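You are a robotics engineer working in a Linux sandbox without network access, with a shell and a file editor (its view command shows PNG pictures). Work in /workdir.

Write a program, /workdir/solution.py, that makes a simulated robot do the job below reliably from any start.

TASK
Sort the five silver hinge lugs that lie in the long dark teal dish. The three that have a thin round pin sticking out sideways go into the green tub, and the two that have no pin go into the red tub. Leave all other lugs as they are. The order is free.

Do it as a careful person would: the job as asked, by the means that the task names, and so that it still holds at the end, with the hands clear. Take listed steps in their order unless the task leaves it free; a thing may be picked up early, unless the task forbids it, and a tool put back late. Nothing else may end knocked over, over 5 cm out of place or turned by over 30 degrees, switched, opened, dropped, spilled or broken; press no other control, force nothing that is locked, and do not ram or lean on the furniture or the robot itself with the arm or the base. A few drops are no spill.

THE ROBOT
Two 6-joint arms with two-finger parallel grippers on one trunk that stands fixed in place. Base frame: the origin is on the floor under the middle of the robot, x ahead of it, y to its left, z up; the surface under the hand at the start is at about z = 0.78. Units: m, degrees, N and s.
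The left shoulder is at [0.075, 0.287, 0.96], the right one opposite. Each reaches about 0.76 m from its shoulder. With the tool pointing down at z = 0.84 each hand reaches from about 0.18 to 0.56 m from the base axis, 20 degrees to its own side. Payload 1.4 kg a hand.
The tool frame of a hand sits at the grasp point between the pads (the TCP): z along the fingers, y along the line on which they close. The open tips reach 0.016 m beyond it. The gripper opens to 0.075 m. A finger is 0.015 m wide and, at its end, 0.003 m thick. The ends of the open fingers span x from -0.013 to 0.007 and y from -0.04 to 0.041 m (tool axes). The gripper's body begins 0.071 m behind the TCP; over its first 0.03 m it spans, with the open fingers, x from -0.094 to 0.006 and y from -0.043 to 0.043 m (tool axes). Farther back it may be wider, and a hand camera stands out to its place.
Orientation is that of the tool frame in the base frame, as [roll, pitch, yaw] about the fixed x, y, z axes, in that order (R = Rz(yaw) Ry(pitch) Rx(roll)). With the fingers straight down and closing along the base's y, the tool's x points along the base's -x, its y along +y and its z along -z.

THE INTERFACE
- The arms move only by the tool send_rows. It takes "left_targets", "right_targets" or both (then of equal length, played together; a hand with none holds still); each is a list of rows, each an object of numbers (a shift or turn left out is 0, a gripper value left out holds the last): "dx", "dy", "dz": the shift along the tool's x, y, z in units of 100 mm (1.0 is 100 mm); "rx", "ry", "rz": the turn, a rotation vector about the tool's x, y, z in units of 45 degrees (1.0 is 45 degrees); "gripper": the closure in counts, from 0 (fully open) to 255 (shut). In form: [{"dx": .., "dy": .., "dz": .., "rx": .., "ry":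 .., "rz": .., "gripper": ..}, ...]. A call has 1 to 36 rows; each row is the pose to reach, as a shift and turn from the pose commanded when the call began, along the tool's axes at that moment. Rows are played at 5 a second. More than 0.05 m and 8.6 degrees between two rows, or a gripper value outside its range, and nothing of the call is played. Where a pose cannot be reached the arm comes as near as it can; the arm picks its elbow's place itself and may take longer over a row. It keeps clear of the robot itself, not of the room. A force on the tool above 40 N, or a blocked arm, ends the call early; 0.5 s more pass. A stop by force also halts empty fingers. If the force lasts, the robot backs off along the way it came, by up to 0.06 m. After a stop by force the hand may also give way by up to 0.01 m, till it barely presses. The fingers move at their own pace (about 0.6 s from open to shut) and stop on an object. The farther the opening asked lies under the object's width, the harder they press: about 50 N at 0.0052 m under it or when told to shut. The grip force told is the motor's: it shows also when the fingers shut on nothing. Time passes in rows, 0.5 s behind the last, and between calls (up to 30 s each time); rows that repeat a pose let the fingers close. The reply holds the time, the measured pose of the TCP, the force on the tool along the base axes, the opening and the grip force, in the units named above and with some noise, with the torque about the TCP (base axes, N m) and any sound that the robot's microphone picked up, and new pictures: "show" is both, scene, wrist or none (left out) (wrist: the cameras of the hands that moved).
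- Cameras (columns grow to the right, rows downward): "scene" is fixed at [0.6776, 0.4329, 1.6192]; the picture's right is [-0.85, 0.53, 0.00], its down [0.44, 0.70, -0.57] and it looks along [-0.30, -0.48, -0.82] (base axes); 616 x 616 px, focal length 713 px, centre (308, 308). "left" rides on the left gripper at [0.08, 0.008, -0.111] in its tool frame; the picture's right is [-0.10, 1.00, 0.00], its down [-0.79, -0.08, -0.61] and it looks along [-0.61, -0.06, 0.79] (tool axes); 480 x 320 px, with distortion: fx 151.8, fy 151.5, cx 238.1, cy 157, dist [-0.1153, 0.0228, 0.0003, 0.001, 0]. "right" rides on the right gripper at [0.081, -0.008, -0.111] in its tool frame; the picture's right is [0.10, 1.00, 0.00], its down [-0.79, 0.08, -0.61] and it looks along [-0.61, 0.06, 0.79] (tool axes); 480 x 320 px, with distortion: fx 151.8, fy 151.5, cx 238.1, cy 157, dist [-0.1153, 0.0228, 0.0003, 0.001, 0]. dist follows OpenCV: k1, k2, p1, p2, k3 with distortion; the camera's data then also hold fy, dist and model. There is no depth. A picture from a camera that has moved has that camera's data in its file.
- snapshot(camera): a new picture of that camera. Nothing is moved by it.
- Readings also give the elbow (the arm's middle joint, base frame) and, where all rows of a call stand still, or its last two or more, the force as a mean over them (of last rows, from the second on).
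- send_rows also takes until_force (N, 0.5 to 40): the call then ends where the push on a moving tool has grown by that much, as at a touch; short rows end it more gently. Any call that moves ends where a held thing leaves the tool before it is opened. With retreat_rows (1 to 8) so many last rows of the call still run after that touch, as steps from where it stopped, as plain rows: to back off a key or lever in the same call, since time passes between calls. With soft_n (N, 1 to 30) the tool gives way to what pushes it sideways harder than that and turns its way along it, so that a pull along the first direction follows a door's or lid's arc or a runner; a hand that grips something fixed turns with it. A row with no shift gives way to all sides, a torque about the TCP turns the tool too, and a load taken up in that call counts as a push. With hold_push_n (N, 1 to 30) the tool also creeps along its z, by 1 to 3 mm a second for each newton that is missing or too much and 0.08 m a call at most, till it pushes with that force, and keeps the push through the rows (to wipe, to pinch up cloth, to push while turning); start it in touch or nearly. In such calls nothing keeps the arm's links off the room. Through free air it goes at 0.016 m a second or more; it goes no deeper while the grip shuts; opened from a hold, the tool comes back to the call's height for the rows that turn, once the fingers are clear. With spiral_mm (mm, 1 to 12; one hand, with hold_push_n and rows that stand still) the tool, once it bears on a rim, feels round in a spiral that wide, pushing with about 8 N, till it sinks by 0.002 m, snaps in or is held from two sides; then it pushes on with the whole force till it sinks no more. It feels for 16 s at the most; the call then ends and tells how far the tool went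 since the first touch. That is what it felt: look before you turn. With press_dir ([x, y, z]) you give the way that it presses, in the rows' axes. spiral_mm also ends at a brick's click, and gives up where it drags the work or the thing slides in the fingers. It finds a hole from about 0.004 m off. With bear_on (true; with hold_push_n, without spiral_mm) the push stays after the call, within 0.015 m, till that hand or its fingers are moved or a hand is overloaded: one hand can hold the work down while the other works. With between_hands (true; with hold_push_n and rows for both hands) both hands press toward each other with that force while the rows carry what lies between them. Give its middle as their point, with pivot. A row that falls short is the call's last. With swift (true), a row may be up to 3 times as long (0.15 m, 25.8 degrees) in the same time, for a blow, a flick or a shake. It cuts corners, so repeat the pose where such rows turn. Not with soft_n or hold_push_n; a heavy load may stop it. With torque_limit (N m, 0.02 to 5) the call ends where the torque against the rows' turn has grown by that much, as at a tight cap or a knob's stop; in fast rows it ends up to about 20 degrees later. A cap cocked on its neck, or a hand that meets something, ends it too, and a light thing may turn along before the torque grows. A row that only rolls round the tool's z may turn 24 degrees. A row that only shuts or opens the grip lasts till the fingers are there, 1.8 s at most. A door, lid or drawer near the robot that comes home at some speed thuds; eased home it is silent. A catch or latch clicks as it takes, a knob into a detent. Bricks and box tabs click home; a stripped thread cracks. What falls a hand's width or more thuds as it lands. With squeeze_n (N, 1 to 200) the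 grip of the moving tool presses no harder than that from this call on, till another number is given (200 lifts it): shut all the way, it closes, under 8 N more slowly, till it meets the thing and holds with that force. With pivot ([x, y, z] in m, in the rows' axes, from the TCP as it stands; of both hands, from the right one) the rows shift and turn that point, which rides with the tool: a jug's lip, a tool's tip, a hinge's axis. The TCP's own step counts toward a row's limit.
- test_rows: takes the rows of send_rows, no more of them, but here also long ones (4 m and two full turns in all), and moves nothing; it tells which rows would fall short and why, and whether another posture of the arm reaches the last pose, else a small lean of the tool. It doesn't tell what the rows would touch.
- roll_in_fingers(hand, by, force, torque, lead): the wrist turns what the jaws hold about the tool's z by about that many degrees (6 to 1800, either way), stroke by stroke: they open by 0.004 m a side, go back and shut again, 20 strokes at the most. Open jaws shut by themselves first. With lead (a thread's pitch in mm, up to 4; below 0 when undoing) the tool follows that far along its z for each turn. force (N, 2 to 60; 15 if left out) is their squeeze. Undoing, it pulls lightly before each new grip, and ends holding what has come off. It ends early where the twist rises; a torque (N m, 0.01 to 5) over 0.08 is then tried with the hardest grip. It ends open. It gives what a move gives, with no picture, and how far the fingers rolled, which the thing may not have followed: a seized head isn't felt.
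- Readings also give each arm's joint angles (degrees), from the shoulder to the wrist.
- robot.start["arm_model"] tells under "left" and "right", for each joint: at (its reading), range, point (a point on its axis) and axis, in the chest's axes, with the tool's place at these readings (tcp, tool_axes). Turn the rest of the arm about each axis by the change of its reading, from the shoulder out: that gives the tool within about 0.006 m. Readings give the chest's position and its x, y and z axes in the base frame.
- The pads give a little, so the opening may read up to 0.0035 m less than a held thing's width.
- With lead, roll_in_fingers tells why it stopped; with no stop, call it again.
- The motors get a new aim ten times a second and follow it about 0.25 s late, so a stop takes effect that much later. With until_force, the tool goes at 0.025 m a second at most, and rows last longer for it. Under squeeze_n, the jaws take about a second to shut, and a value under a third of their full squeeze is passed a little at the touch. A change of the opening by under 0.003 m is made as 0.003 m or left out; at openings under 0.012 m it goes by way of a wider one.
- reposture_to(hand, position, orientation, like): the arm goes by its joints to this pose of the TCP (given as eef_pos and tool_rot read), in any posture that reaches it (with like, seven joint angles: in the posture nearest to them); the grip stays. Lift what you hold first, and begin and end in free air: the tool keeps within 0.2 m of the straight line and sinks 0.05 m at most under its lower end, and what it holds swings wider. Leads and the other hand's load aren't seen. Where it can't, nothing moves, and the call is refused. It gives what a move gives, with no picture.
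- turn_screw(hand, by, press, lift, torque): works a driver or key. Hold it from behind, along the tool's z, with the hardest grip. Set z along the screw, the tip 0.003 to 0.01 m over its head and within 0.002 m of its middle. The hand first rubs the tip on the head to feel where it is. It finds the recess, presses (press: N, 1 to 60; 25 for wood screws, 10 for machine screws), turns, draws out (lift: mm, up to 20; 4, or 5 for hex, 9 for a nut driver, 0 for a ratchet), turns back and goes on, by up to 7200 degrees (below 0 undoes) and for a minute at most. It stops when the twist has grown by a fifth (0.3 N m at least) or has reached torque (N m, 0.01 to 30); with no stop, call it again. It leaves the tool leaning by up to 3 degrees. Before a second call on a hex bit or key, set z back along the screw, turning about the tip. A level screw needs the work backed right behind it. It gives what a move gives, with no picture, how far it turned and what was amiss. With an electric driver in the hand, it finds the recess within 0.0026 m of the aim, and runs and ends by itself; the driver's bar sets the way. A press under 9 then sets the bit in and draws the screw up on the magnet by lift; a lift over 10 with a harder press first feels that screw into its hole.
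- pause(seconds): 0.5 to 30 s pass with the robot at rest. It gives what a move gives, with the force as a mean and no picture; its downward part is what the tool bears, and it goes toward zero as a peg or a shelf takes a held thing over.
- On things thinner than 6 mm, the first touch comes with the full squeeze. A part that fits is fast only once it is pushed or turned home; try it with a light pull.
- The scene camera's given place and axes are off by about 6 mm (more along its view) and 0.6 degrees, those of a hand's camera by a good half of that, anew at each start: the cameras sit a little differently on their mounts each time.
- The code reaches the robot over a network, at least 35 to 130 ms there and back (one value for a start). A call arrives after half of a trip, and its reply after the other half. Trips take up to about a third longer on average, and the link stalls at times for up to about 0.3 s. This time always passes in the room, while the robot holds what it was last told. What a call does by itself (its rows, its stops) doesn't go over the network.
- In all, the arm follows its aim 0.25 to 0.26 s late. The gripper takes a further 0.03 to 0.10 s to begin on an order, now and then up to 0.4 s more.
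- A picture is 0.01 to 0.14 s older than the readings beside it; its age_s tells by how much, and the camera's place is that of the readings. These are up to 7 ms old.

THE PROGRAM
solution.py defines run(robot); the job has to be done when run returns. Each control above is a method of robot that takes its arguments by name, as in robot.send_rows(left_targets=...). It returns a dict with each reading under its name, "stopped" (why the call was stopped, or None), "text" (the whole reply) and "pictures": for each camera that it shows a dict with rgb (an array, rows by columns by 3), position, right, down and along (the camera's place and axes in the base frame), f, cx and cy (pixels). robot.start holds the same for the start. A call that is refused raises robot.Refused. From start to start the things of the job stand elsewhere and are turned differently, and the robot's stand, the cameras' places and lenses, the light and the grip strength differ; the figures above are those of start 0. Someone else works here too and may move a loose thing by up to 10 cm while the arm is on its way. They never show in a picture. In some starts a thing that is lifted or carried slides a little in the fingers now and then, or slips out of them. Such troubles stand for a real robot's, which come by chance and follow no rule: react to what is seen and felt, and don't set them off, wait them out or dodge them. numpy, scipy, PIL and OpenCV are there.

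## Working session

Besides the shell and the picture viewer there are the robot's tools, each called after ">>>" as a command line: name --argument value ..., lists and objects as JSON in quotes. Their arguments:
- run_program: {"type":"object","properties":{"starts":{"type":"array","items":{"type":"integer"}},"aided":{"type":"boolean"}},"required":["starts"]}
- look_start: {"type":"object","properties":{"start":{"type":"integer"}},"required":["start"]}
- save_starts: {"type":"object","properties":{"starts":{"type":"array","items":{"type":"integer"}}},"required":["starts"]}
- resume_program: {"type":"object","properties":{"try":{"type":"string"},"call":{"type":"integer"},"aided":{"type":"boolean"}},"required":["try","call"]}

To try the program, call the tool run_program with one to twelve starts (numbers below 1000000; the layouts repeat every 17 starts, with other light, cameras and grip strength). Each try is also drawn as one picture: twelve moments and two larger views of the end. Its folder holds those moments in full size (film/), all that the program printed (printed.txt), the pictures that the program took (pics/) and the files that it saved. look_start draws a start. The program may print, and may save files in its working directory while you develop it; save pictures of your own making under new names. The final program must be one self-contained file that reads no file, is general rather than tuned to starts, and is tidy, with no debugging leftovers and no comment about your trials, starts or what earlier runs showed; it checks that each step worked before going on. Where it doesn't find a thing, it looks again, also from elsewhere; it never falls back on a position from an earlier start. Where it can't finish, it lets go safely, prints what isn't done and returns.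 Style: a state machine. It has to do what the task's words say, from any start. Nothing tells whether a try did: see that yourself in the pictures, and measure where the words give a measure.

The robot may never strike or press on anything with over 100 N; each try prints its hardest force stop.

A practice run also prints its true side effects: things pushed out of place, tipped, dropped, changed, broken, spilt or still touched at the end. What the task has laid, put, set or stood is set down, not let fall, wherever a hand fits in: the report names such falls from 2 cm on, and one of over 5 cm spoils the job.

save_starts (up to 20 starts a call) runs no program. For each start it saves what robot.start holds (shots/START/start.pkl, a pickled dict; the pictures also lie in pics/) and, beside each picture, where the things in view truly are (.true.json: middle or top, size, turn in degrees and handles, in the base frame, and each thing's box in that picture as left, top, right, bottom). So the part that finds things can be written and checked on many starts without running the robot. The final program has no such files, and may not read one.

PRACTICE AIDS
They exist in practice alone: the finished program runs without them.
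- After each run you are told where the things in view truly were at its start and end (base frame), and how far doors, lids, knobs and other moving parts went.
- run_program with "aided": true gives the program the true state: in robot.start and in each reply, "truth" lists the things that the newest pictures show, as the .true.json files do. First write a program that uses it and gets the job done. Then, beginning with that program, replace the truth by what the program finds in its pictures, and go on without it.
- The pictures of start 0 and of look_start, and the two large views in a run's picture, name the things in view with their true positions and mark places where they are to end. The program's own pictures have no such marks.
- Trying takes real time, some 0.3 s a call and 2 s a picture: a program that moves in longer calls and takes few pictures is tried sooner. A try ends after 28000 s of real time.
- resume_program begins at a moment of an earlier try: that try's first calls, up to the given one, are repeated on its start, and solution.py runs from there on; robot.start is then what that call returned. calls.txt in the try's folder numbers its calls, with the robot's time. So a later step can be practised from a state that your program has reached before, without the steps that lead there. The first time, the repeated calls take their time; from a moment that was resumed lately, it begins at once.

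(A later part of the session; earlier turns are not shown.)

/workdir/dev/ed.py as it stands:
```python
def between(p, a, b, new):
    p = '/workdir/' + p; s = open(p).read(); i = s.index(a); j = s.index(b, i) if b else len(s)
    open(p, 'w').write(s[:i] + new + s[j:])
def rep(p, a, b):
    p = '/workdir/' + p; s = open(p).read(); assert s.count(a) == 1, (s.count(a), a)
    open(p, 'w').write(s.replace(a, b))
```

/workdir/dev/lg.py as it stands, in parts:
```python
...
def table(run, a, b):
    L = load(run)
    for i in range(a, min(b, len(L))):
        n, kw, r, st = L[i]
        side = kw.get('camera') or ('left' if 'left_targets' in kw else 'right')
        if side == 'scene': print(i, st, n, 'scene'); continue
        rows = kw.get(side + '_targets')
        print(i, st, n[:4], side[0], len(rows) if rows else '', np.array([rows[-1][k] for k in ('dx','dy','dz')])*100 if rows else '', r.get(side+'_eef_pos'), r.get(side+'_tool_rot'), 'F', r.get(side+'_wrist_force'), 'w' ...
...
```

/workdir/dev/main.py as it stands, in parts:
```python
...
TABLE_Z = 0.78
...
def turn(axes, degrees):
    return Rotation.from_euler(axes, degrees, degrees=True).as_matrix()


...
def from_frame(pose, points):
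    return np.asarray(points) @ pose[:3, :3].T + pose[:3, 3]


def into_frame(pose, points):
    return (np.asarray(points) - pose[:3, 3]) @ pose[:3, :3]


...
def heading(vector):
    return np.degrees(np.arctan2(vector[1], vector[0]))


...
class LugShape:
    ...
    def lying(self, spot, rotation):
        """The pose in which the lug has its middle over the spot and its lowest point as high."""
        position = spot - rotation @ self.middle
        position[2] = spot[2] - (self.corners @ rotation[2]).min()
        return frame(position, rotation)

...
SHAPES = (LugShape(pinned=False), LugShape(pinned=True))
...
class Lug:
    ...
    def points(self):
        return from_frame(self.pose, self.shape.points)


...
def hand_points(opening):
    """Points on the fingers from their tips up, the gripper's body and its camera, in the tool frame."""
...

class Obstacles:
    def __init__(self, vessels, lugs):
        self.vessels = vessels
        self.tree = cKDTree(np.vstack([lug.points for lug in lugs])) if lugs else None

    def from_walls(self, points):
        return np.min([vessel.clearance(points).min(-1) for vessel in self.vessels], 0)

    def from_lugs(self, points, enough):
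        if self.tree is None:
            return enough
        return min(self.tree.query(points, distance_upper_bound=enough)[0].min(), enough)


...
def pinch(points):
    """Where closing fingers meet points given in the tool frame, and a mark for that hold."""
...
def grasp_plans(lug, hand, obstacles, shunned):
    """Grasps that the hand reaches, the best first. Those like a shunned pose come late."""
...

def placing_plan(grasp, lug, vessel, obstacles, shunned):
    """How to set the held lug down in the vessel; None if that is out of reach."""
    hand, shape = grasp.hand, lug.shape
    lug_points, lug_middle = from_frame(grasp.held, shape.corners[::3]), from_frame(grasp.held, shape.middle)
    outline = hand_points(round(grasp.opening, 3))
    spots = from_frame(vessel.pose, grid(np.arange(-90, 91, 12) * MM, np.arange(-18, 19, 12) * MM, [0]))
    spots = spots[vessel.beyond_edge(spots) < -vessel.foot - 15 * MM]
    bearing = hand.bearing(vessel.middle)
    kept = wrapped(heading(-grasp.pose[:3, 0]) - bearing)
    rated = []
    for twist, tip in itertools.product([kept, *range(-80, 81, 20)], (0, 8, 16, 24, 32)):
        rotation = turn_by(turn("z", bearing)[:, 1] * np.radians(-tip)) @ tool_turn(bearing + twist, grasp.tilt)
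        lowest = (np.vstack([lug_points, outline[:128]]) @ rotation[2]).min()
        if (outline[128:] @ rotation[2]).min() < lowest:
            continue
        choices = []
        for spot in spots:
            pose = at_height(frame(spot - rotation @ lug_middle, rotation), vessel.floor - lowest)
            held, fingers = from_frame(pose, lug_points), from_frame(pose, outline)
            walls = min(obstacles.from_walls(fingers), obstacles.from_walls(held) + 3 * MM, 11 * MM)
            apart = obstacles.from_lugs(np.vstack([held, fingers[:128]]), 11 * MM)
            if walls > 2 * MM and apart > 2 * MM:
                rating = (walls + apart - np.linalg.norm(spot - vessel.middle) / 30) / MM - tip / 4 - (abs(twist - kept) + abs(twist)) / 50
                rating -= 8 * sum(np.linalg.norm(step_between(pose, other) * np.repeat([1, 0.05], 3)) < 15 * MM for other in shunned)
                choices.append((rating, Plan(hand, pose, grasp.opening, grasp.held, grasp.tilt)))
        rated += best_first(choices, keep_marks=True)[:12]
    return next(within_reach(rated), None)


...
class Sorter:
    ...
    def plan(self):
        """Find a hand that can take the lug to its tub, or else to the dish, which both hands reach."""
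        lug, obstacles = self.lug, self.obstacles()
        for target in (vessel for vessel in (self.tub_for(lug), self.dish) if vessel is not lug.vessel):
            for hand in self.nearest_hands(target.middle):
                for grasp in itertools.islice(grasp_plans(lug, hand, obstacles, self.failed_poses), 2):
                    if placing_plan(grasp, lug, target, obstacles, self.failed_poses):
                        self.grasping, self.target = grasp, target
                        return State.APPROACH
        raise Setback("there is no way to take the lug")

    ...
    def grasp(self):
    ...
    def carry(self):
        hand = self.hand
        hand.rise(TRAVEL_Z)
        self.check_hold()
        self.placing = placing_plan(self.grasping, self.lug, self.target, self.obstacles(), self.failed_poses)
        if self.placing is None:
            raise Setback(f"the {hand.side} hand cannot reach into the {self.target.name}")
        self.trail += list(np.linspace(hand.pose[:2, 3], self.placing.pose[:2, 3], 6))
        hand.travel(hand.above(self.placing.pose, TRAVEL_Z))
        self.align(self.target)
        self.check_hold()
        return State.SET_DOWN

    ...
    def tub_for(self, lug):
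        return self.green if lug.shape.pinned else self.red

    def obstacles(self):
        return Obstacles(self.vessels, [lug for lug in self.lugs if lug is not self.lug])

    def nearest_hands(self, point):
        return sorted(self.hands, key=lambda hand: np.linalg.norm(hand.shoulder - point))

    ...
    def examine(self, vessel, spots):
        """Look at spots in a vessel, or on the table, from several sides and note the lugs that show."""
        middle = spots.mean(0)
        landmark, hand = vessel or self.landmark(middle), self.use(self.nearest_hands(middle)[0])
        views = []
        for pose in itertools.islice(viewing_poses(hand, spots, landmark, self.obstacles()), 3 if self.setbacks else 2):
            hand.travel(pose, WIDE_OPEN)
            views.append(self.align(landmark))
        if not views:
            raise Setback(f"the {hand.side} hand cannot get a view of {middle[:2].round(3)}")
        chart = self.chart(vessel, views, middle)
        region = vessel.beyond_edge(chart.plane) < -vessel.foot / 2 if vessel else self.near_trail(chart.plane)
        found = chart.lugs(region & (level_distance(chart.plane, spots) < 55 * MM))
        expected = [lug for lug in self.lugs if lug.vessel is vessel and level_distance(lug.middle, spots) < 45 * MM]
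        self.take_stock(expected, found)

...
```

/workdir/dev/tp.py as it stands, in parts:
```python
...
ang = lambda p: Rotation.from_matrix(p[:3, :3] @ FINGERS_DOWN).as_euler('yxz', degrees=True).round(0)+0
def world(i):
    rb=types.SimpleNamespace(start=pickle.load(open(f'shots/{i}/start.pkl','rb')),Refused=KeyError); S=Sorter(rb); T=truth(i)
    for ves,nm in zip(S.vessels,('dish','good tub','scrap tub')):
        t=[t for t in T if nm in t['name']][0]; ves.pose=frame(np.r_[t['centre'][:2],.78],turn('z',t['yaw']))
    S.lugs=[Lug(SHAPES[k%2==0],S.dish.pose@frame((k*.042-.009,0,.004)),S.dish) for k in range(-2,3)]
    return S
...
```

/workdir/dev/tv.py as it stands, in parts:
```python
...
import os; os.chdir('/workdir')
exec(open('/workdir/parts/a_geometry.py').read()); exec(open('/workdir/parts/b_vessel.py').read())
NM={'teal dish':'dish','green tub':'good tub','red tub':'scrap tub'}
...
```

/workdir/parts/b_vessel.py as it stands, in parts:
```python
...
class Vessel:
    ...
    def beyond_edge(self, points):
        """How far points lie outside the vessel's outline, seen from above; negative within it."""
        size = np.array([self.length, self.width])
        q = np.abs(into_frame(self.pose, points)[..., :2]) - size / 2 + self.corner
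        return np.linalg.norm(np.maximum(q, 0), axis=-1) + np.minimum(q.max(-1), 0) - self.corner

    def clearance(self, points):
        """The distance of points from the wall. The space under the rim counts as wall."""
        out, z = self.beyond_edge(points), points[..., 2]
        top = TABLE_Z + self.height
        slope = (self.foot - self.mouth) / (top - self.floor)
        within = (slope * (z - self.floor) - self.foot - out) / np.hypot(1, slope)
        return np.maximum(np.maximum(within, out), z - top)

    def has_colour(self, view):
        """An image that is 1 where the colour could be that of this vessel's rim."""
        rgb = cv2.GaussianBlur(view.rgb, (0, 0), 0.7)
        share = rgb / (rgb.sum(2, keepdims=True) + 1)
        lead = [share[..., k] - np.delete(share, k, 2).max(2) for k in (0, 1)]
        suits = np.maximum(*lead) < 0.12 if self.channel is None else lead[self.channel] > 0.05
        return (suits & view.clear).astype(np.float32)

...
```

```bash
cd /workdir && for d in runs/010_start* runs/011_start*; do grep -m1 -A6 '^\[plan' $d/printed.txt | grep -E '^\[plan|miss|^\[grasp' | cut -c1-170 | tr '\n' ' ' | sed 's/cpu=[0-9.]*//g; s/  */ /g'; echo; done; export OMP_NUM_THREADS=1 OPENBLAS_NUM_THREADS=1; python3 dev/lg.py t 011_start35 19 31
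```

```text
[plan 15-15 ] P+21 [-91.8 -0.2 4.8] -0 g268 m0.96 | left [0.378 0.0768 0.8044] [-17. 7. -1.] open 0.0329 lw35 clear 4.8 -> green tub miss [0.2 0.5 0.3] calls 8 [grasp 18-31 ] width 0.0088 
[plan 15-15 ] P+20 [-92.1 -0.1 5. ] -1 g217 m0.96 | left [0.3838 0.0751 0.8044] [-17. 7. -1.] open 0.0329 lw35 clear 4.7 -> green tub miss [-0.4 0.4 0.1] calls 7 [grasp 18-30 ] width 0.009 
[plan 15-15 ] P+25 [92.5 -0.7 4.2] 180 g181 m0.95 | left [0.3772 0.0823 0.8054] [-17. 7. -1.] open 0.0154 lw35 clear 2.8 -> green tub miss [-0.1 -0.2 0.3] calls 8 [grasp 18-31 ] width 0.0087 
[plan 12-12 ] P+21 [-91.9 -0.7 5.1] -1 g218 m0.96 | left [0.3725 0.0896 0.8044] [-17. 7. 0.] open 0.0329 lw36 clear 5.0 -> green tub miss [ 0.5 0.1 -0.3] calls 6 [grasp 15-26 ] width 0.0088 
[plan 17-17 ] P+20 [-91.6 -0.9 4.9] -0 g231 m0.94 | left [0.3964 0.0745 0.8044] [-17. 7. 1.] open 0.0390 lw35 clear 2.5 -> green tub miss [-0.9 0.7 -0.2] calls 8 [grasp 20-33 ] width 0.009 
[plan 12-12 ] P+25 [-92.7 0.9 4.1] -2 g229 m0.97 | left [0.4387 0.0967 0.8053] [-17. 7. -3.] open 0.0153 lw31 clear 3.6 -> green tub miss [-0.7 -0.2 -1.5] calls 5 [grasp 15-25 ] width 0.0088 
[plan 15-15 ] P+25 [93. -0.3 3.5] 179 g240 m0.96 | left [0.3814 0.0894 0.8053] [-17. 7. 1.] open 0.0195 lw34 clear 4.1 -> green tub miss [ 0.3 -0.8 -0.3] calls 4 [grasp 18-27 ] width 0.0089 
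[plan 12-12 ] P+19 [-92.8 0. 3.5] -1 g144 m0.95 | left [0.3808 0.1403 0.8053] [-17. 7. -1.] open 0.0197 lw29 clear 3.9 -> green tub miss [-0. 0.4 -1.2] calls 8 [grasp 15-28 ] width 0.009 
[plan 12-12 ] P+28 [-93. 1.4 4.4] -2 g236 m0.98 | left [0.4218 0.1404 0.8053] [-17. 7. -2.] open 0.0152 lw35 clear 3.5 -> green tub miss [-0.5 0.1 0.8] calls 4 [grasp 15-24 ] width 0.009 
[plan 15-15 ] P+25 [-92.9 0.2 3.5] -1 g207 m0.95 | left [0.3314 0.086 0.8053] [-17. 7. -1.] open 0.0197 lw30 clear 3.9 -> green tub miss [-0.8 1.4 -0.7] calls 7 [grasp 18-30 ] width 0.0088 
[plan 12-12 ] P+23 [-93.3 0.4 3.8] -1 g213 m0.95 | left [0.3343 0.1177 0.8053] [-17. 7. 0.] open 0.0195 lw24 clear 3.7 -> green tub miss [-0. 0.4 -0.8] calls 4 [grasp 15-24 ] width 0.0089 
[plan 12-12 ] P+15 [92.3 -0.3 5. ] 178 g198 m0.96 | left [0.3944 0.0943 0.8044] [-17. 7. -2.] open 0.0328 lw36 clear 4.3 -> green tub miss [0.5 0.1 1.5] calls 7 [grasp 15-27 ] width 0.0088 
[plan 14-14 ] P+28 [92.9 -0.7 3.7] 179 g271 m0.97 | left [0.4389 0.1397 0.8055] [-24. 7. -3.] open 0.0197 lw34 clear 3.9 -> green tub 
[plan 14-14 ] P+15 [-92.9 0.2 3.7] -1 g155 m0.95 | left [0.3383 0.1561 0.8053] [-17. 7. 0.] open 0.0197 lw26 clear 3.8 -> green tub miss [-0. 0.3 -0.7] calls 3 [grasp 17-25 ] width 0.009 
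[plan 17-17 ] P+21 [-92.2 0.3 4.8] -1 g229 m0.96 | left [0.3777 0.0626 0.8044] [-17. 7. -2.] open 0.0328 lw35 clear 4.3 -> green tub 
[plan 17-17 ] P+29 [-92.5 0.6 4.4] -1 g277 m0.96 | left [0.366 0.0814 0.8057] [-24. 14. -2.] open 0.0155 lw34 clear 3.8 -> green tub miss [ 0. 1. -0.8] calls 4 
19 approach snap l   None None F None w None None None
20 approach send l 1 [0. 0. 0.] [0.3775, 0.0818, 0.8833] [168.3, 28.0, 175.0] F [0.0, 0.4, -1.0] w 0.0152 0.1 [41.9, 21.1, 0.0, 102.8, 40.1, 116.0, 36.1]
21 grasp send l 1 [ 3.1568 -4.8569  4.0986] [0.3799, 0.0761, 0.8843] [168.5, 29.5, 175.0] F [1.3, -1.5, 1.9] w 0.0152 0.1 [42.6, 21.2, 0.0, 102.9, 38.9, 116.9, 36.5]
22 grasp send l 5 [26.3064 -7.7103 41.0499] [0.3772, 0.0786, 0.8355] [165.6, 25.8, 173.9] F [1.3, -0.6, 1.4] w 0.0152 0.1 [42.5, 28.5, 0.0, 103.8, 35.4, 116.8, 36.8]
23 grasp snap l   None None F None w None None None
24 grasp send l 2 [ 4.0536 -2.6147  6.5046] [0.3767, 0.0772, 0.8272] [165.3, 25.4, 173.6] F [-4.2, 4.1, 1.6] w 0.0152 0.1 [42.7, 29.8, 0.0, 103.8, 34.5, 116.8, 36.8]
25 grasp send l 2 [ 3.5669 -1.4146  7.0659] [0.3752, 0.0792, 0.8184] [164.6, 24.5, 173.4] F [-0.9, 2.0, 0.6] w 0.0152 0.2 [42.7, 31.2, 0.0, 103.8, 34.3, 116.7, 36.9]
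26 grasp send l 1 [-0.7923 -1.8382  1.5301] [0.3789, 0.077, 0.8175] [165.1, 25.1, 173.7] F [2.7, -3.1, 0.4] w 0.0152 0.1 [42.6, 31.5, 0.0, 103.6, 33.4, 116.8, 36.9]
27 grasp send l 2 [ 4.3897 -0.7598  4.0466] [0.3766, 0.0766, 0.8127] [164.6, 24.6, 173.3] F [-1.0, 1.1, 1.5] w 0.0152 0.0 [42.8, 32.2, 0.0, 103.6, 33.4, 116.8, 36.9]
28 grasp snap l   None None F None w None None None
29 grasp send l 1 [0. 0. 0.] [0.3792, 0.0753, 0.8157] [164.8, 24.9, 173.4] F [-0.4, 0.5, 2.6] w 0.0 37.0 [42.7, 32.1, 0.0, 103.0, 33.7, 116.8, 36.8]
30 recover send l 7 [-29.9531  19.5373 -66.8181] [0.3725, 0.0804, 0.8796] [166.1, 27.0, 174.2] F [-0.4, 1.3, -2.3] w 0.0 36.7 [43.0, 22.7, 0.0, 101.6, 42.3, 117.2, 37.3]
```

```bash
cd /workdir && grep -vE '^   align|^\[(find_vessels|survey|recover|approach)' runs/011_start35/printed.txt | awk 'NR>45' | cut -c1-200 | head -90
```

```text
[set_down 196-208 cpu=0.1] 
   seen red tub n-11 [-1.1  4.   3.9] -178 g267 m0.97 ; n-13 [34.7 17.   3.9] -180 g255 m0.97
   seen teal dish P+17 [76.1  1.4  4.5] -2 g266 m0.96
[inspect 214-220 cpu=5.2] 
[plan 220-220 cpu=2.4] P+35 [76.1  1.4  4.5] -2 g255 m0.97 | left [ 0.366  -0.083   0.8048] [-17.   0.  -2.] open 0.0214 lw20 clear 8.1 -> green tub
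   miss [ 0.8 -0.8  2.5] calls 6
[grasp 224-235 cpu=0.2] width 0.0089
[carry 235-239 cpu=0.8] width 0.0089 [0.0083 0.0021 0.0243] [-24.  -4.  -3.] clear 13.5 elbow 64
   miss [ 0.5 -0.4  0.4] calls 4
[set_down 239-250 cpu=0.1] 
   seen green tub P+14 [22.2 -0.8  4.1] -102 g247 m0.98 ; P+12 [-14.9  10.6   3.9] -101 g245 m0.97
   seen teal dish P+9 [-104.8   17.4    3.9] 5 g157 m0.93
[inspect 256-262 cpu=2.2] 
[plan 262-262 cpu=2.1] P+15 [-104.8   17.4    3.9] 5 g109 m0.87 | left [0.3905 0.0995 0.8048] [-17.   0. -25.] open 0.0237 lw31 clear -2.7 -> green tub
   miss [  0.3   0.5 -35.5] calls 2
GRASP: the fingers did not get down beside the lug
   seen green tub P+13 [-15.   10.4   3.8] -103 g246 m0.97 ; P+12 [22.  -1.   3.7] -104 g228 m0.98
   seen red tub n-11 [-0.9  4.1  4.1] -178 g268 m0.97 ; n-11 [35.  17.2  3.9] -180 g256 m0.97
   seen teal dish P+15 [-103.    17.2    4.3] 6 g140 m0.90
   seen teal dish P+1 [-104.    15.1    4.7] 9 g133 m0.89
[inspect 297-304 cpu=4.4] 
[plan 304-304 cpu=2.3] P+13 [-104.    15.1    4.7] 9 g109 m0.87 | left [0.3882 0.102  0.804 ] [-31.  -7. -52.] open 0.0330 lw25 clear -2.6 -> green tub
   ** TRUE MOVE 310 grasp dark teal weighing dish [10. -1.  9.] 1.0
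   miss [-20.7   2.8 -30.7] calls 2
   ** TRUE MOVE 313 grasp dark teal weighing dish [ 1. -2.  0.] 1.0
GRASP: the fingers did not get down beside the lug
   ** TRUE MOVE 318 find_vessels dark teal weighing dish [-15.  -1.  -9.] 2.0
   seen green tub P+12 [21.9 -1.   3.9] -103 g232 m0.97 ; P+14 [-14.8  10.4   3.6] -103 g232 m0.97
   seen red tub n-11 [-0.9  4.   4. ] -178 g276 m0.97 ; n-12 [34.8 17.1  4.2] 180 g262 m0.97
   seen teal dish n-15 [-99.3  13.6  10. ] 23 up[ 0.1 -1.  -0.1] g57 m0.75
   ** MISREAD n-15 [-99.3  13.6  10. ] 23 up[ 0.1 -1.  -0.1] g57 m0.75 hinge lug 0
   seen teal dish n-5 [-90.6  21.   19.4] -173 up[-0.6 -0.1 -0.8] g64 m0.82
   ** MISREAD n-5 [-90.6  21.   19.4] -173 up[-0.6 -0.1 -0.8] g64 m0.82 hinge lug 0
[inspect 339-346 cpu=7.5] 
[plan 346-346 cpu=2.3] P-9 [-90.6  21.   19.4] -173 up[-0.6 -0.1 -0.8] g109 m0.87 | left [0.3756 0.0731 0.8086] [-31.  -7.  36.] open 0.0284 lw28 clear 0.2 -> green tub
   miss [ 1.  -0.4  1.1] calls 5
GRASP: the fingers shut on nothing
   seen green tub P+9 [22.  -0.9  3.9] -102 g231 m0.98 ; P+12 [-14.6  10.4   3.6] -102 g227 m0.97
   seen red tub n-10 [-0.8  3.6  3.7] -178 g268 m0.97 ; n-13 [35.  16.9  3.9] 180 g257 m0.97
   seen teal dish P+19 [-102.3   19.7    4.1] 8 up[ 0.1 -0.3  1. ] g96 m0.83
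   ** MISREAD P+19 [-102.3   19.7    4.1] 8 up[ 0.1 -0.3  1. ] g96 m0.83 hinge lug 0
   seen teal dish P+8 [-102.7   16.9    6.6] 15 up[-0.1 -0.4  0.9] g110 m0.89
   ** MISREAD P+8 [-102.7   16.9    6.6] 15 up[-0.1 -0.4  0.9] g110 m0.89 hinge lug 0
[inspect 385-392 cpu=4.3] 
[plan 392-392 cpu=2.4] P+15 [-102.7   16.9    6.6] 15 up[-0.1 -0.4  0.9] g109 m0.87 | left [0.3819 0.1003 0.8041] [-17.  -7. -58.] open 0.0318 lw32 clear -1.7 -> green tub
   ** TRUE MOVE 398 grasp dark teal weighing dish [7. 0. 8.] 0.0
   miss [ 1.6  1.2 -1.6] calls 11
   ** TRUE MOVE 410 grasp good tub [ 1. -1.  0.] 1.0
   ** TRUE MOVE 410 grasp dark teal weighing dish [11. -2.  8.] 11.0
[grasp 395-411 cpu=0.2] width 0.0089
   miss [ -0.9  10.  -24. ] calls 2
   ** TRUE MOVE 419 grasp good tub [19. 16.  0.] 1.0
   ** TRUE MOVE 419 grasp scrap tub [3. 0. 0.] -2.0
   ** TRUE MOVE 419 grasp dark teal weighing dish [ 5. 77. 19.] 20.0
   ** PRACTICE MOVE [-0.0268  0.0942 -0.004 ]
CARRY: practice move
   ** TRUE MOVE 429 survey dark teal weighing dish [-16.  13. -26.] -9.0
   seen green tub P+10 [-14.6  10.7   4. ] -103 g237 m0.98 ; P+8 [21.5 -1.   4.1] -102 g216 m0.97
   seen red tub n-10 [-0.6  3.7  4. ] -178 g260 m0.97 ; n-12 [35.2 15.4  3.9] 178 g254 m0.97
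   seen teal dish P+4 [-98.2  11.4  12.1] 29 up[ 0.  -1.  -0.3] g63 m0.91
   seen teal dish n-0 [-97.9  11.   12.5] 30 up[ 0.1 -0.9 -0.3] g86 m0.93
   ** MISREAD n-0 [-97.9  11.   12.5] 30 up[ 0.1 -0.9 -0.3] g86 m0.93 hinge lug 92
[inspect 447-453 cpu=2.7] 
[plan 453-453 cpu=2.5] P+5 [-97.9  11.   12.5] 30 up[ 0.1 -0.9 -0.3] g109 m0.87 | left [0.351  0.1579 0.8048] [-31.   0.  50.] open 0.0325 lw25 clear -2.5 -> green tub
   miss [-0.1  0.7  1.3] calls 6
GRASP: the fingers shut on nothing
   ** TRUE MOVE 476 survey dark teal weighing dish [4. 2. 0.] -1.0
   seen green tub P+12 [-14.7  10.7   3.7] -103 g241 m0.96 ; P+9 [21.7 -0.7  3.8] -102 g231 m0.97
   seen red tub n-10 [-0.6  3.7  4.5] -177 g275 m0.97 ; n-12 [35.  15.4  4.4] 178 g265 m0.97
   seen teal dish P+9 [-87.1  13.1   9.4] 32 up[ 0. -1.  0.] g112 m0.97
   seen teal dish P+9 [-87.4  12.8  10. ] 31 up[ 0.1 -1.   0. ] g158 m0.97
[inspect 494-500 cpu=5.4] 
[plan 500-500 cpu=2.2] P+15 [-87.4  12.8  10. ] 31 up[ 0.1 -1.   0. ] g109 m0.87 | left [0.3534 0.1665 0.806 ] [-31.  14. -25.] open 0.0189 lw14 clear -1.4 -> green tub
   miss [-1.7  0.9 -0.3] calls 6
[grasp 503-514 cpu=0.1] width 0.0107
   ** TRUE MOVE 518 carry dark teal weighing dish [ 5.  2. -2.] 1.0
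[carry 514-518 cpu=0.5] width 0.0107 [-0.0075 -0.0115  0.0246] [-31.   0.  -7.] clear 10.5 elbow 79
   miss [-1.3  1.2 -3.2] calls 5
[set_down 518-530 cpu=0.1] 
   seen green tub P+2 [21.9 -4.3  6.4] -117 g254 m0.84 ; P+15 [-14.4  10.5   3.7] -104 g269 m0.97 ; P+0 [  6.6 -23.7   9.7] -19 up[ 0. -1.  0.] g28 m0.97
   seen green tub P+15 [ 12.7 -18.4   5. ] 48 g209 m0.82 ; P+9 [-15.1  10.7   4. ] -102 g233 m0.97
   ** MISREAD P+15 [ 12.7 -18.4   5. ] 48 g209 m0.82 hinge lug 90
   seen teal dish 
   seen red tub n-9 [-0.4  3.8  3.9] -177 g266 m0.97 ; n-11 [35.3 15.4  4.1] 178 g264 m0.97
   seen [0.3221 0.1852 0.786 ] 
[search_table 555-562 cpu=0.7] 
   seen [0.4321 0.1852 0.786 ] 
[search_table 562-568 cpu=0.7] 
   seen [0.3221 0.0752 0.786 ] 
[search_table 568-574 cpu=7.3] 
```

```bash
cd /workdir && cp -r parts dev/parts_v11 && cat > /tmp/e1.py <<'EOF'
import sys; sys.path.insert(0,'dev')
from ed import *
between('parts/b_vessel.py','    def clearance(self','    def has_colour','''    def clearance(self, points, hollow):
        """The distance of points from the vessel as a solid or, if hollow, from the inside of its wall."""
        aside, z = self.beyond_edge(points), points[..., 2]
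        top = TABLE_Z + self.height
        if hollow:
            slope = (self.foot - self.mouth) / (top - self.floor)
            aside = (slope * (z - self.floor) - self.foot - aside) / np.hypot(1, slope)
        return np.maximum(aside, z - top)

''')
between('parts/e_plan.py','class Obstacles:','    def from_lugs','''class Obstacles:
    """What is in the way while the hand works in one of the vessels or, with None, on the table."""

    def __init__(self, vessels, lugs, within):
        self.vessels, self.within = vessels, within
        self.tree = cKDTree(np.vstack([lug.points for lug in lugs])) if lugs else None

    def from_walls(self, points):
        return np.min([vessel.clearance(points, vessel is self.within).min(-1) for vessel in self.vessels], 0)

''')
f='parts/f_machine.py'
rep(f,'''        lug, obstacles = self.lug, self.obstacles()
''','''        lug, shunned = self.lug, self.failed_poses
''')
rep(f,'grasp_plans(lug, hand, obstacles, self.failed_poses)','grasp_plans(lug, hand, self.obstacles(lug.vessel), shunned)')
rep(f,'placing_plan(grasp, lug, target, obstacles, self.failed_poses)','placing_plan(grasp, lug, self.obstacles(target), shunned)')
rep(f,'placing_plan(self.grasping, self.lug, self.target, self.obstacles(), self.failed_poses)','placing_plan(self.grasping, self.lug, self.obstacles(self.target), self.failed_poses)')
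rep(f,'''    def obstacles(self):
        return Obstacles(self.vessels, [lug for lug in self.lugs if lug is not self.lug])''','''    def obstacles(self, within):
        return Obstacles(self.vessels, [lug for lug in self.lugs if lug is not self.lug], within)''')
rep(f,'landmark, self.obstacles())','landmark, self.obstacles(vessel))')
rep('parts/e_plan.py','''def placing_plan(grasp, lug, vessel, obstacles, shunned):
    """How to set the held lug down in the vessel; None if that is out of reach."""
    hand, shape = grasp.hand, lug.shape''','''def placing_plan(grasp, lug, obstacles, shunned):
    """How to set the held lug down in a vessel; None if that is out of reach."""
    hand, shape, vessel = grasp.hand, lug.shape, obstacles.within''')
EOF
cat dev/ed.py; python3 /tmp/e1.py; grep -n "def clearance" -A12 parts/b_vessel.py; sed -n 18,36p parts/e_plan.py
cat > dev/tc.py <<'EOF'
"""offline: plans for random resting lugs (half of them against the wall)"""
import sys; sys.path.insert(0,'dev')
from tp import *
import main
def random_lug(S, rng, ves, wall):
    sh = SHAPES[rng.random()<.6]
    att = sh.attitudes[0] if rng.random()<.4 else sh.attitudes[rng.integers(len(sh.attitudes))]
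    R = turn('z', rng.uniform(0,360))@att
    ok = lambda p: ves.clearance(from_frame(sh.lying(p,R), sh.corners), True).min()>0
    while True:
        p = from_frame(ves.pose,(rng.uniform(-.11,.11),rng.uniform(-.04,.04),.004))
        if ok(p): break
    d = turn('z',rng.uniform(0,360))[:,0]*.0005
    while wall and ok(p+d): p=p+d
    return Lug(sh, sh.lying(p,R), ves)
def facts(g,l,ob):
    pts = into_frame(g.pose, l.points); lo,hi,m = pinch(from_frame(g.held,l.shape.points))[:3]
    return ob.from_walls(from_frame(g.pose,hand_points(g.opening)))*1e3, m, (g.opening-(hi-lo))*1e3, (hi-lo)*1e3
if __name__=='__main__':
    for i in range(int(sys.argv[1]),int(sys.argv[2])):
        S=world(i%17); rng=np.random.default_rng(i); l=random_lug(S,rng,S.dish,True); S.lugs=[l]; S.lug=l; ob=S.obstacles(S.dish); t=time.time(); out=[]
        for h in S.nearest_hands(S.tub_for(l).middle):
            g=next(grasp_plans(l,h,ob,[]),None)
            out.append('none'.ljust(44) if g is None else ('%-17s room%5.1f m%4.1f g%3.0f w%3.0f'%(ang(g.pose).astype(int),*facts(g,l,ob))))
        p=np.linalg.inv(S.dish.pose)@l.pose
        print('%2d'%i,'Pn'[not l.shape.pinned],'%-11s'%(p[:2,3]*1e3).astype(int),'%4.0f'%heading(p[:3,0]),'%-13s'%(p[2,:3]*10).round().astype(int),*out,round(time.time()-t,1))
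EOF
dev/build.sh final; export OMP_NUM_THREADS=1 OPENBLAS_NUM_THREADS=1; (python3 dev/tc.py 0 15 > /tmp/a & python3 dev/tc.py 15 30 > /tmp/b; wait); cat /tmp/a /tmp/b
```

```text
def between(p, a, b, new):
    p = '/workdir/' + p; s = open(p).read(); i = s.index(a); j = s.index(b, i) if b else len(s)
    open(p, 'w').write(s[:i] + new + s[j:])
def rep(p, a, b):
    p = '/workdir/' + p; s = open(p).read(); assert s.count(a) == 1, (s.count(a), a)
    open(p, 'w').write(s.replace(a, b))
51:    def clearance(self, points, hollow):
52-        """The distance of points from the vessel as a solid or, if hollow, from the inside of its wall."""
53-        aside, z = self.beyond_edge(points), points[..., 2]
54-        top = TABLE_Z + self.height
55-        if hollow:
56-            slope = (self.foot - self.mouth) / (top - self.floor)
57-            aside = (slope * (z - self.floor) - self.foot - aside) / np.hypot(1, slope)
58-        return np.maximum(aside, z - top)
59-
60-    def has_colour(self, view):
61-        """An image that is 1 where the colour could be that of this vessel's rim."""
62-        rgb = cv2.GaussianBlur(view.rgb, (0, 0), 0.7)
63-        share = rgb / (rgb.sum(2, keepdims=True) + 1)
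    return turn("yxz", (-tilt, lean, yaw)) @ FINGERS_DOWN


class Obstacles:
    """What is in the way while the hand works in one of the vessels or, with None, on the table."""

    def __init__(self, vessels, lugs, within):
        self.vessels, self.within = vessels, within
        self.tree = cKDTree(np.vstack([lug.points for lug in lugs])) if lugs else None

    def from_walls(self, points):
        return np.min([vessel.clearance(points, vessel is self.within).min(-1) for vessel in self.vessels], 0)

    def from_lugs(self, points, enough):
        if self.tree is None:
            return enough
        return min(self.tree.query(points, distance_upper_bound=enough)[0].min(), enough)


 0 n [53  1]      105 [ 0  0 10]    [-24   0  15]     room  6.5 m 8.0 g 11 w 11 [-24   0  15]     room  6.5 m 8.0 g 11 w 11 3.2
 1 P [-18   2]     72 [ 0  0 10]    [-24   0 -18]     room  5.6 m 7.0 g 11 w 21 [-17   0  72]     room  8.3 m 8.0 g 11 w 10 3.4
 2 P [ 38 -11]     23 [ 0  0 10]    [-17   0  23]     room  3.8 m 8.0 g 11 w 10 [-10   0  23]     room  4.4 m 8.0 g 11 w 10 3.2
 3 P [-45  13]     18 [ 0  0 10]    [-31   0  18]     room  4.7 m 8.0 g 11 w 10 [-31   0  18]     room  4.7 m 8.0 g 11 w 10 3.3
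 4 n [90 19]      -61 [ 8  0 -6]    [-24  -7  29]     room -0.1 m 8.0 g  5 w 11 [-24  -7  29]     room -0.1 m 8.0 g  5 w 11 3.2
 5 n [  2 -16]     45 [-5 -1 -9]    [-10   0 -49]     room  1.4 m 7.9 g  5 w 12 [-17  -7 -49]     room  2.6 m 7.9 g  5 w 12 3.5
 6 P [-10  13]   -137 [ 0  0 10]    [-24  -7  43]     room  4.2 m 8.0 g 11 w 10 [-24  -7  43]     room  4.2 m 8.0 g 11 w 10 3.3
 7 n [ 34 -10]    -41 [-5  1 -9]    [-17   7  53]     room  4.6 m 7.8 g 11 w 13 [-17   7  53]     room  4.6 m 7.8 g 11 w 13 3.3
 8 P [ 73 -22]     14 [  0 -10   0] [-10   0  14]     room  5.1 m 8.0 g 11 w 10 [-10   0  14]     room  5.1 m 8.0 g 11 w 10 3.3
 9 n [-23  16]    -53 [ 0  0 10]    [-31  -7  37]     room  2.0 m 8.0 g 11 w 11 [-31  -7  37]     room  2.0 m 8.0 g 11 w 11 3.2
10 n [-95  10]     28 [ 0  0 10]    [-24   7  28]     room  1.9 m 8.0 g 11 w 10 [-24   7  28]     room  1.9 m 8.0 g 11 w 10 3.1
11 P [-13  -9]    -47 [-5 -1 -9]    [-17   0  23]     room  5.0 m 6.6 g 11 w 22 [-17   0  23]     room  5.0 m 6.6 g 11 w 22 3.2
12 P [-16 -17]    155 [ 0  0 10]    [-10   0 -25]     room  3.4 m 8.0 g 11 w 10 [-10   0 -25]     room  3.4 m 8.0 g 11 w 10 3.3
13 n [ 76 -17]   -176 [ 0  0 10]    [-17   0   4]     room  4.4 m 8.0 g 11 w 10 [-17 -14   4]     room  3.3 m 8.0 g 11 w 10 3.8
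14 n [80 -8]      -17 [ 0  0 10]    [-17   0 -17]     room  3.8 m 8.0 g 11 w 10 [-17   0 -17]     room  3.8 m 8.0 g 11 w 10 3.2
15 n [ 53 -16]    106 [  0 -10   0] [-17   0  16]     room  4.5 m 6.7 g 11 w 11 [-17   0  16]     room  4.5 m 6.7 g 11 w 11 3.3
16 P [-16   9]     35 [ 8  0 -6]    [-31   0 -55]     room  3.6 m 8.0 g 11 w 11 [-31   0 -55]     room  3.6 m 8.0 g 11 w 11 3.3
17 n [-25  -2]    -69 [ 0  0 10]    [-17   0  21]     room  5.2 m 8.0 g 11 w 11 [-17   0  21]     room  5.2 m 8.0 g 11 w 11 3.3
18 P [ 21 -16]     21 [ 5  4 -8]    [-17   7   7]     room  4.3 m 4.9 g 11 w 24 [-17   7   7]     room  4.3 m 4.9 g 11 w 24 3.3
19 P [-37  22]    112 [10  0  0]    [-31   0  -8]     room  3.8 m 6.2 g 12 w 15 [-31   0  -8]     room  3.8 m 6.2 g 12 w 15 3.3
20 P [54 -7]      -51 [-5  9  0]    [-10   0  24]     room  4.1 m 5.5 g 12 w 17 [-17   7  39]     room  3.0 m 6.6 g 11 w 15 3.4
21 n [-69  16]    -26 [-5 -1 -9]    [-24  -7  60]     room  0.1 m 7.9 g  5 w 12 [-24  -7  60]     room  0.1 m 7.9 g  5 w 12 3.3
22 P [36  4]      122 [ 0  0 10]    [-17   0 -58]     room  4.7 m 8.0 g 11 w 10 [-17   7 -58]     room  5.6 m 8.0 g 11 w 10 3.4
23 n [ 48 -13]    131 [  0 -10   0] [-10   0  11]     room  4.2 m 4.2 g 12 w 15 [-10   0  11]     room  4.2 m 4.2 g 12 w 15 3.3
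24 P [32 15]      173 [ 5  4 -8]    [-31  -7  10]     room  4.0 m 3.7 g 11 w 27 [-31  -7  10]     room  4.0 m 3.7 g 11 w 27 3.2
25 P [32 10]      168 [ 0  0 10]    [-31   0 -12]     room  4.9 m 8.0 g 11 w 10 [-31   0 -12]     room  4.9 m 8.0 g 11 w 10 3.1
26 P [-78   3]    114 [ 0  0 10]    [-17   0 -66]     room  7.5 m 8.0 g 11 w 10 [-31   0  24]     room  3.8 m 7.0 g 11 w 21 3.5
27 n [-46   6]    134 [ 0  0 10]    [-24   0  44]     room  4.2 m 8.0 g 11 w 11 [-24   0 -46]     room  4.1 m 8.0 g 11 w 10 3.5
28 n [-54 -20]    128 [-2  6 -7]    [-17   7  38]     room -0.1 m 6.7 g 10 w 16 [-17  -7 -37]     room  0.4 m 6.1 g 10 w 30 3.3
29 P [64 15]      -83 [-4  4 -8]    [-31   0   4]     room  5.6 m 4.1 g 12 w 14 [-31   0   4]     room  5.6 m 4.1 g 12 w 14 3.2
```

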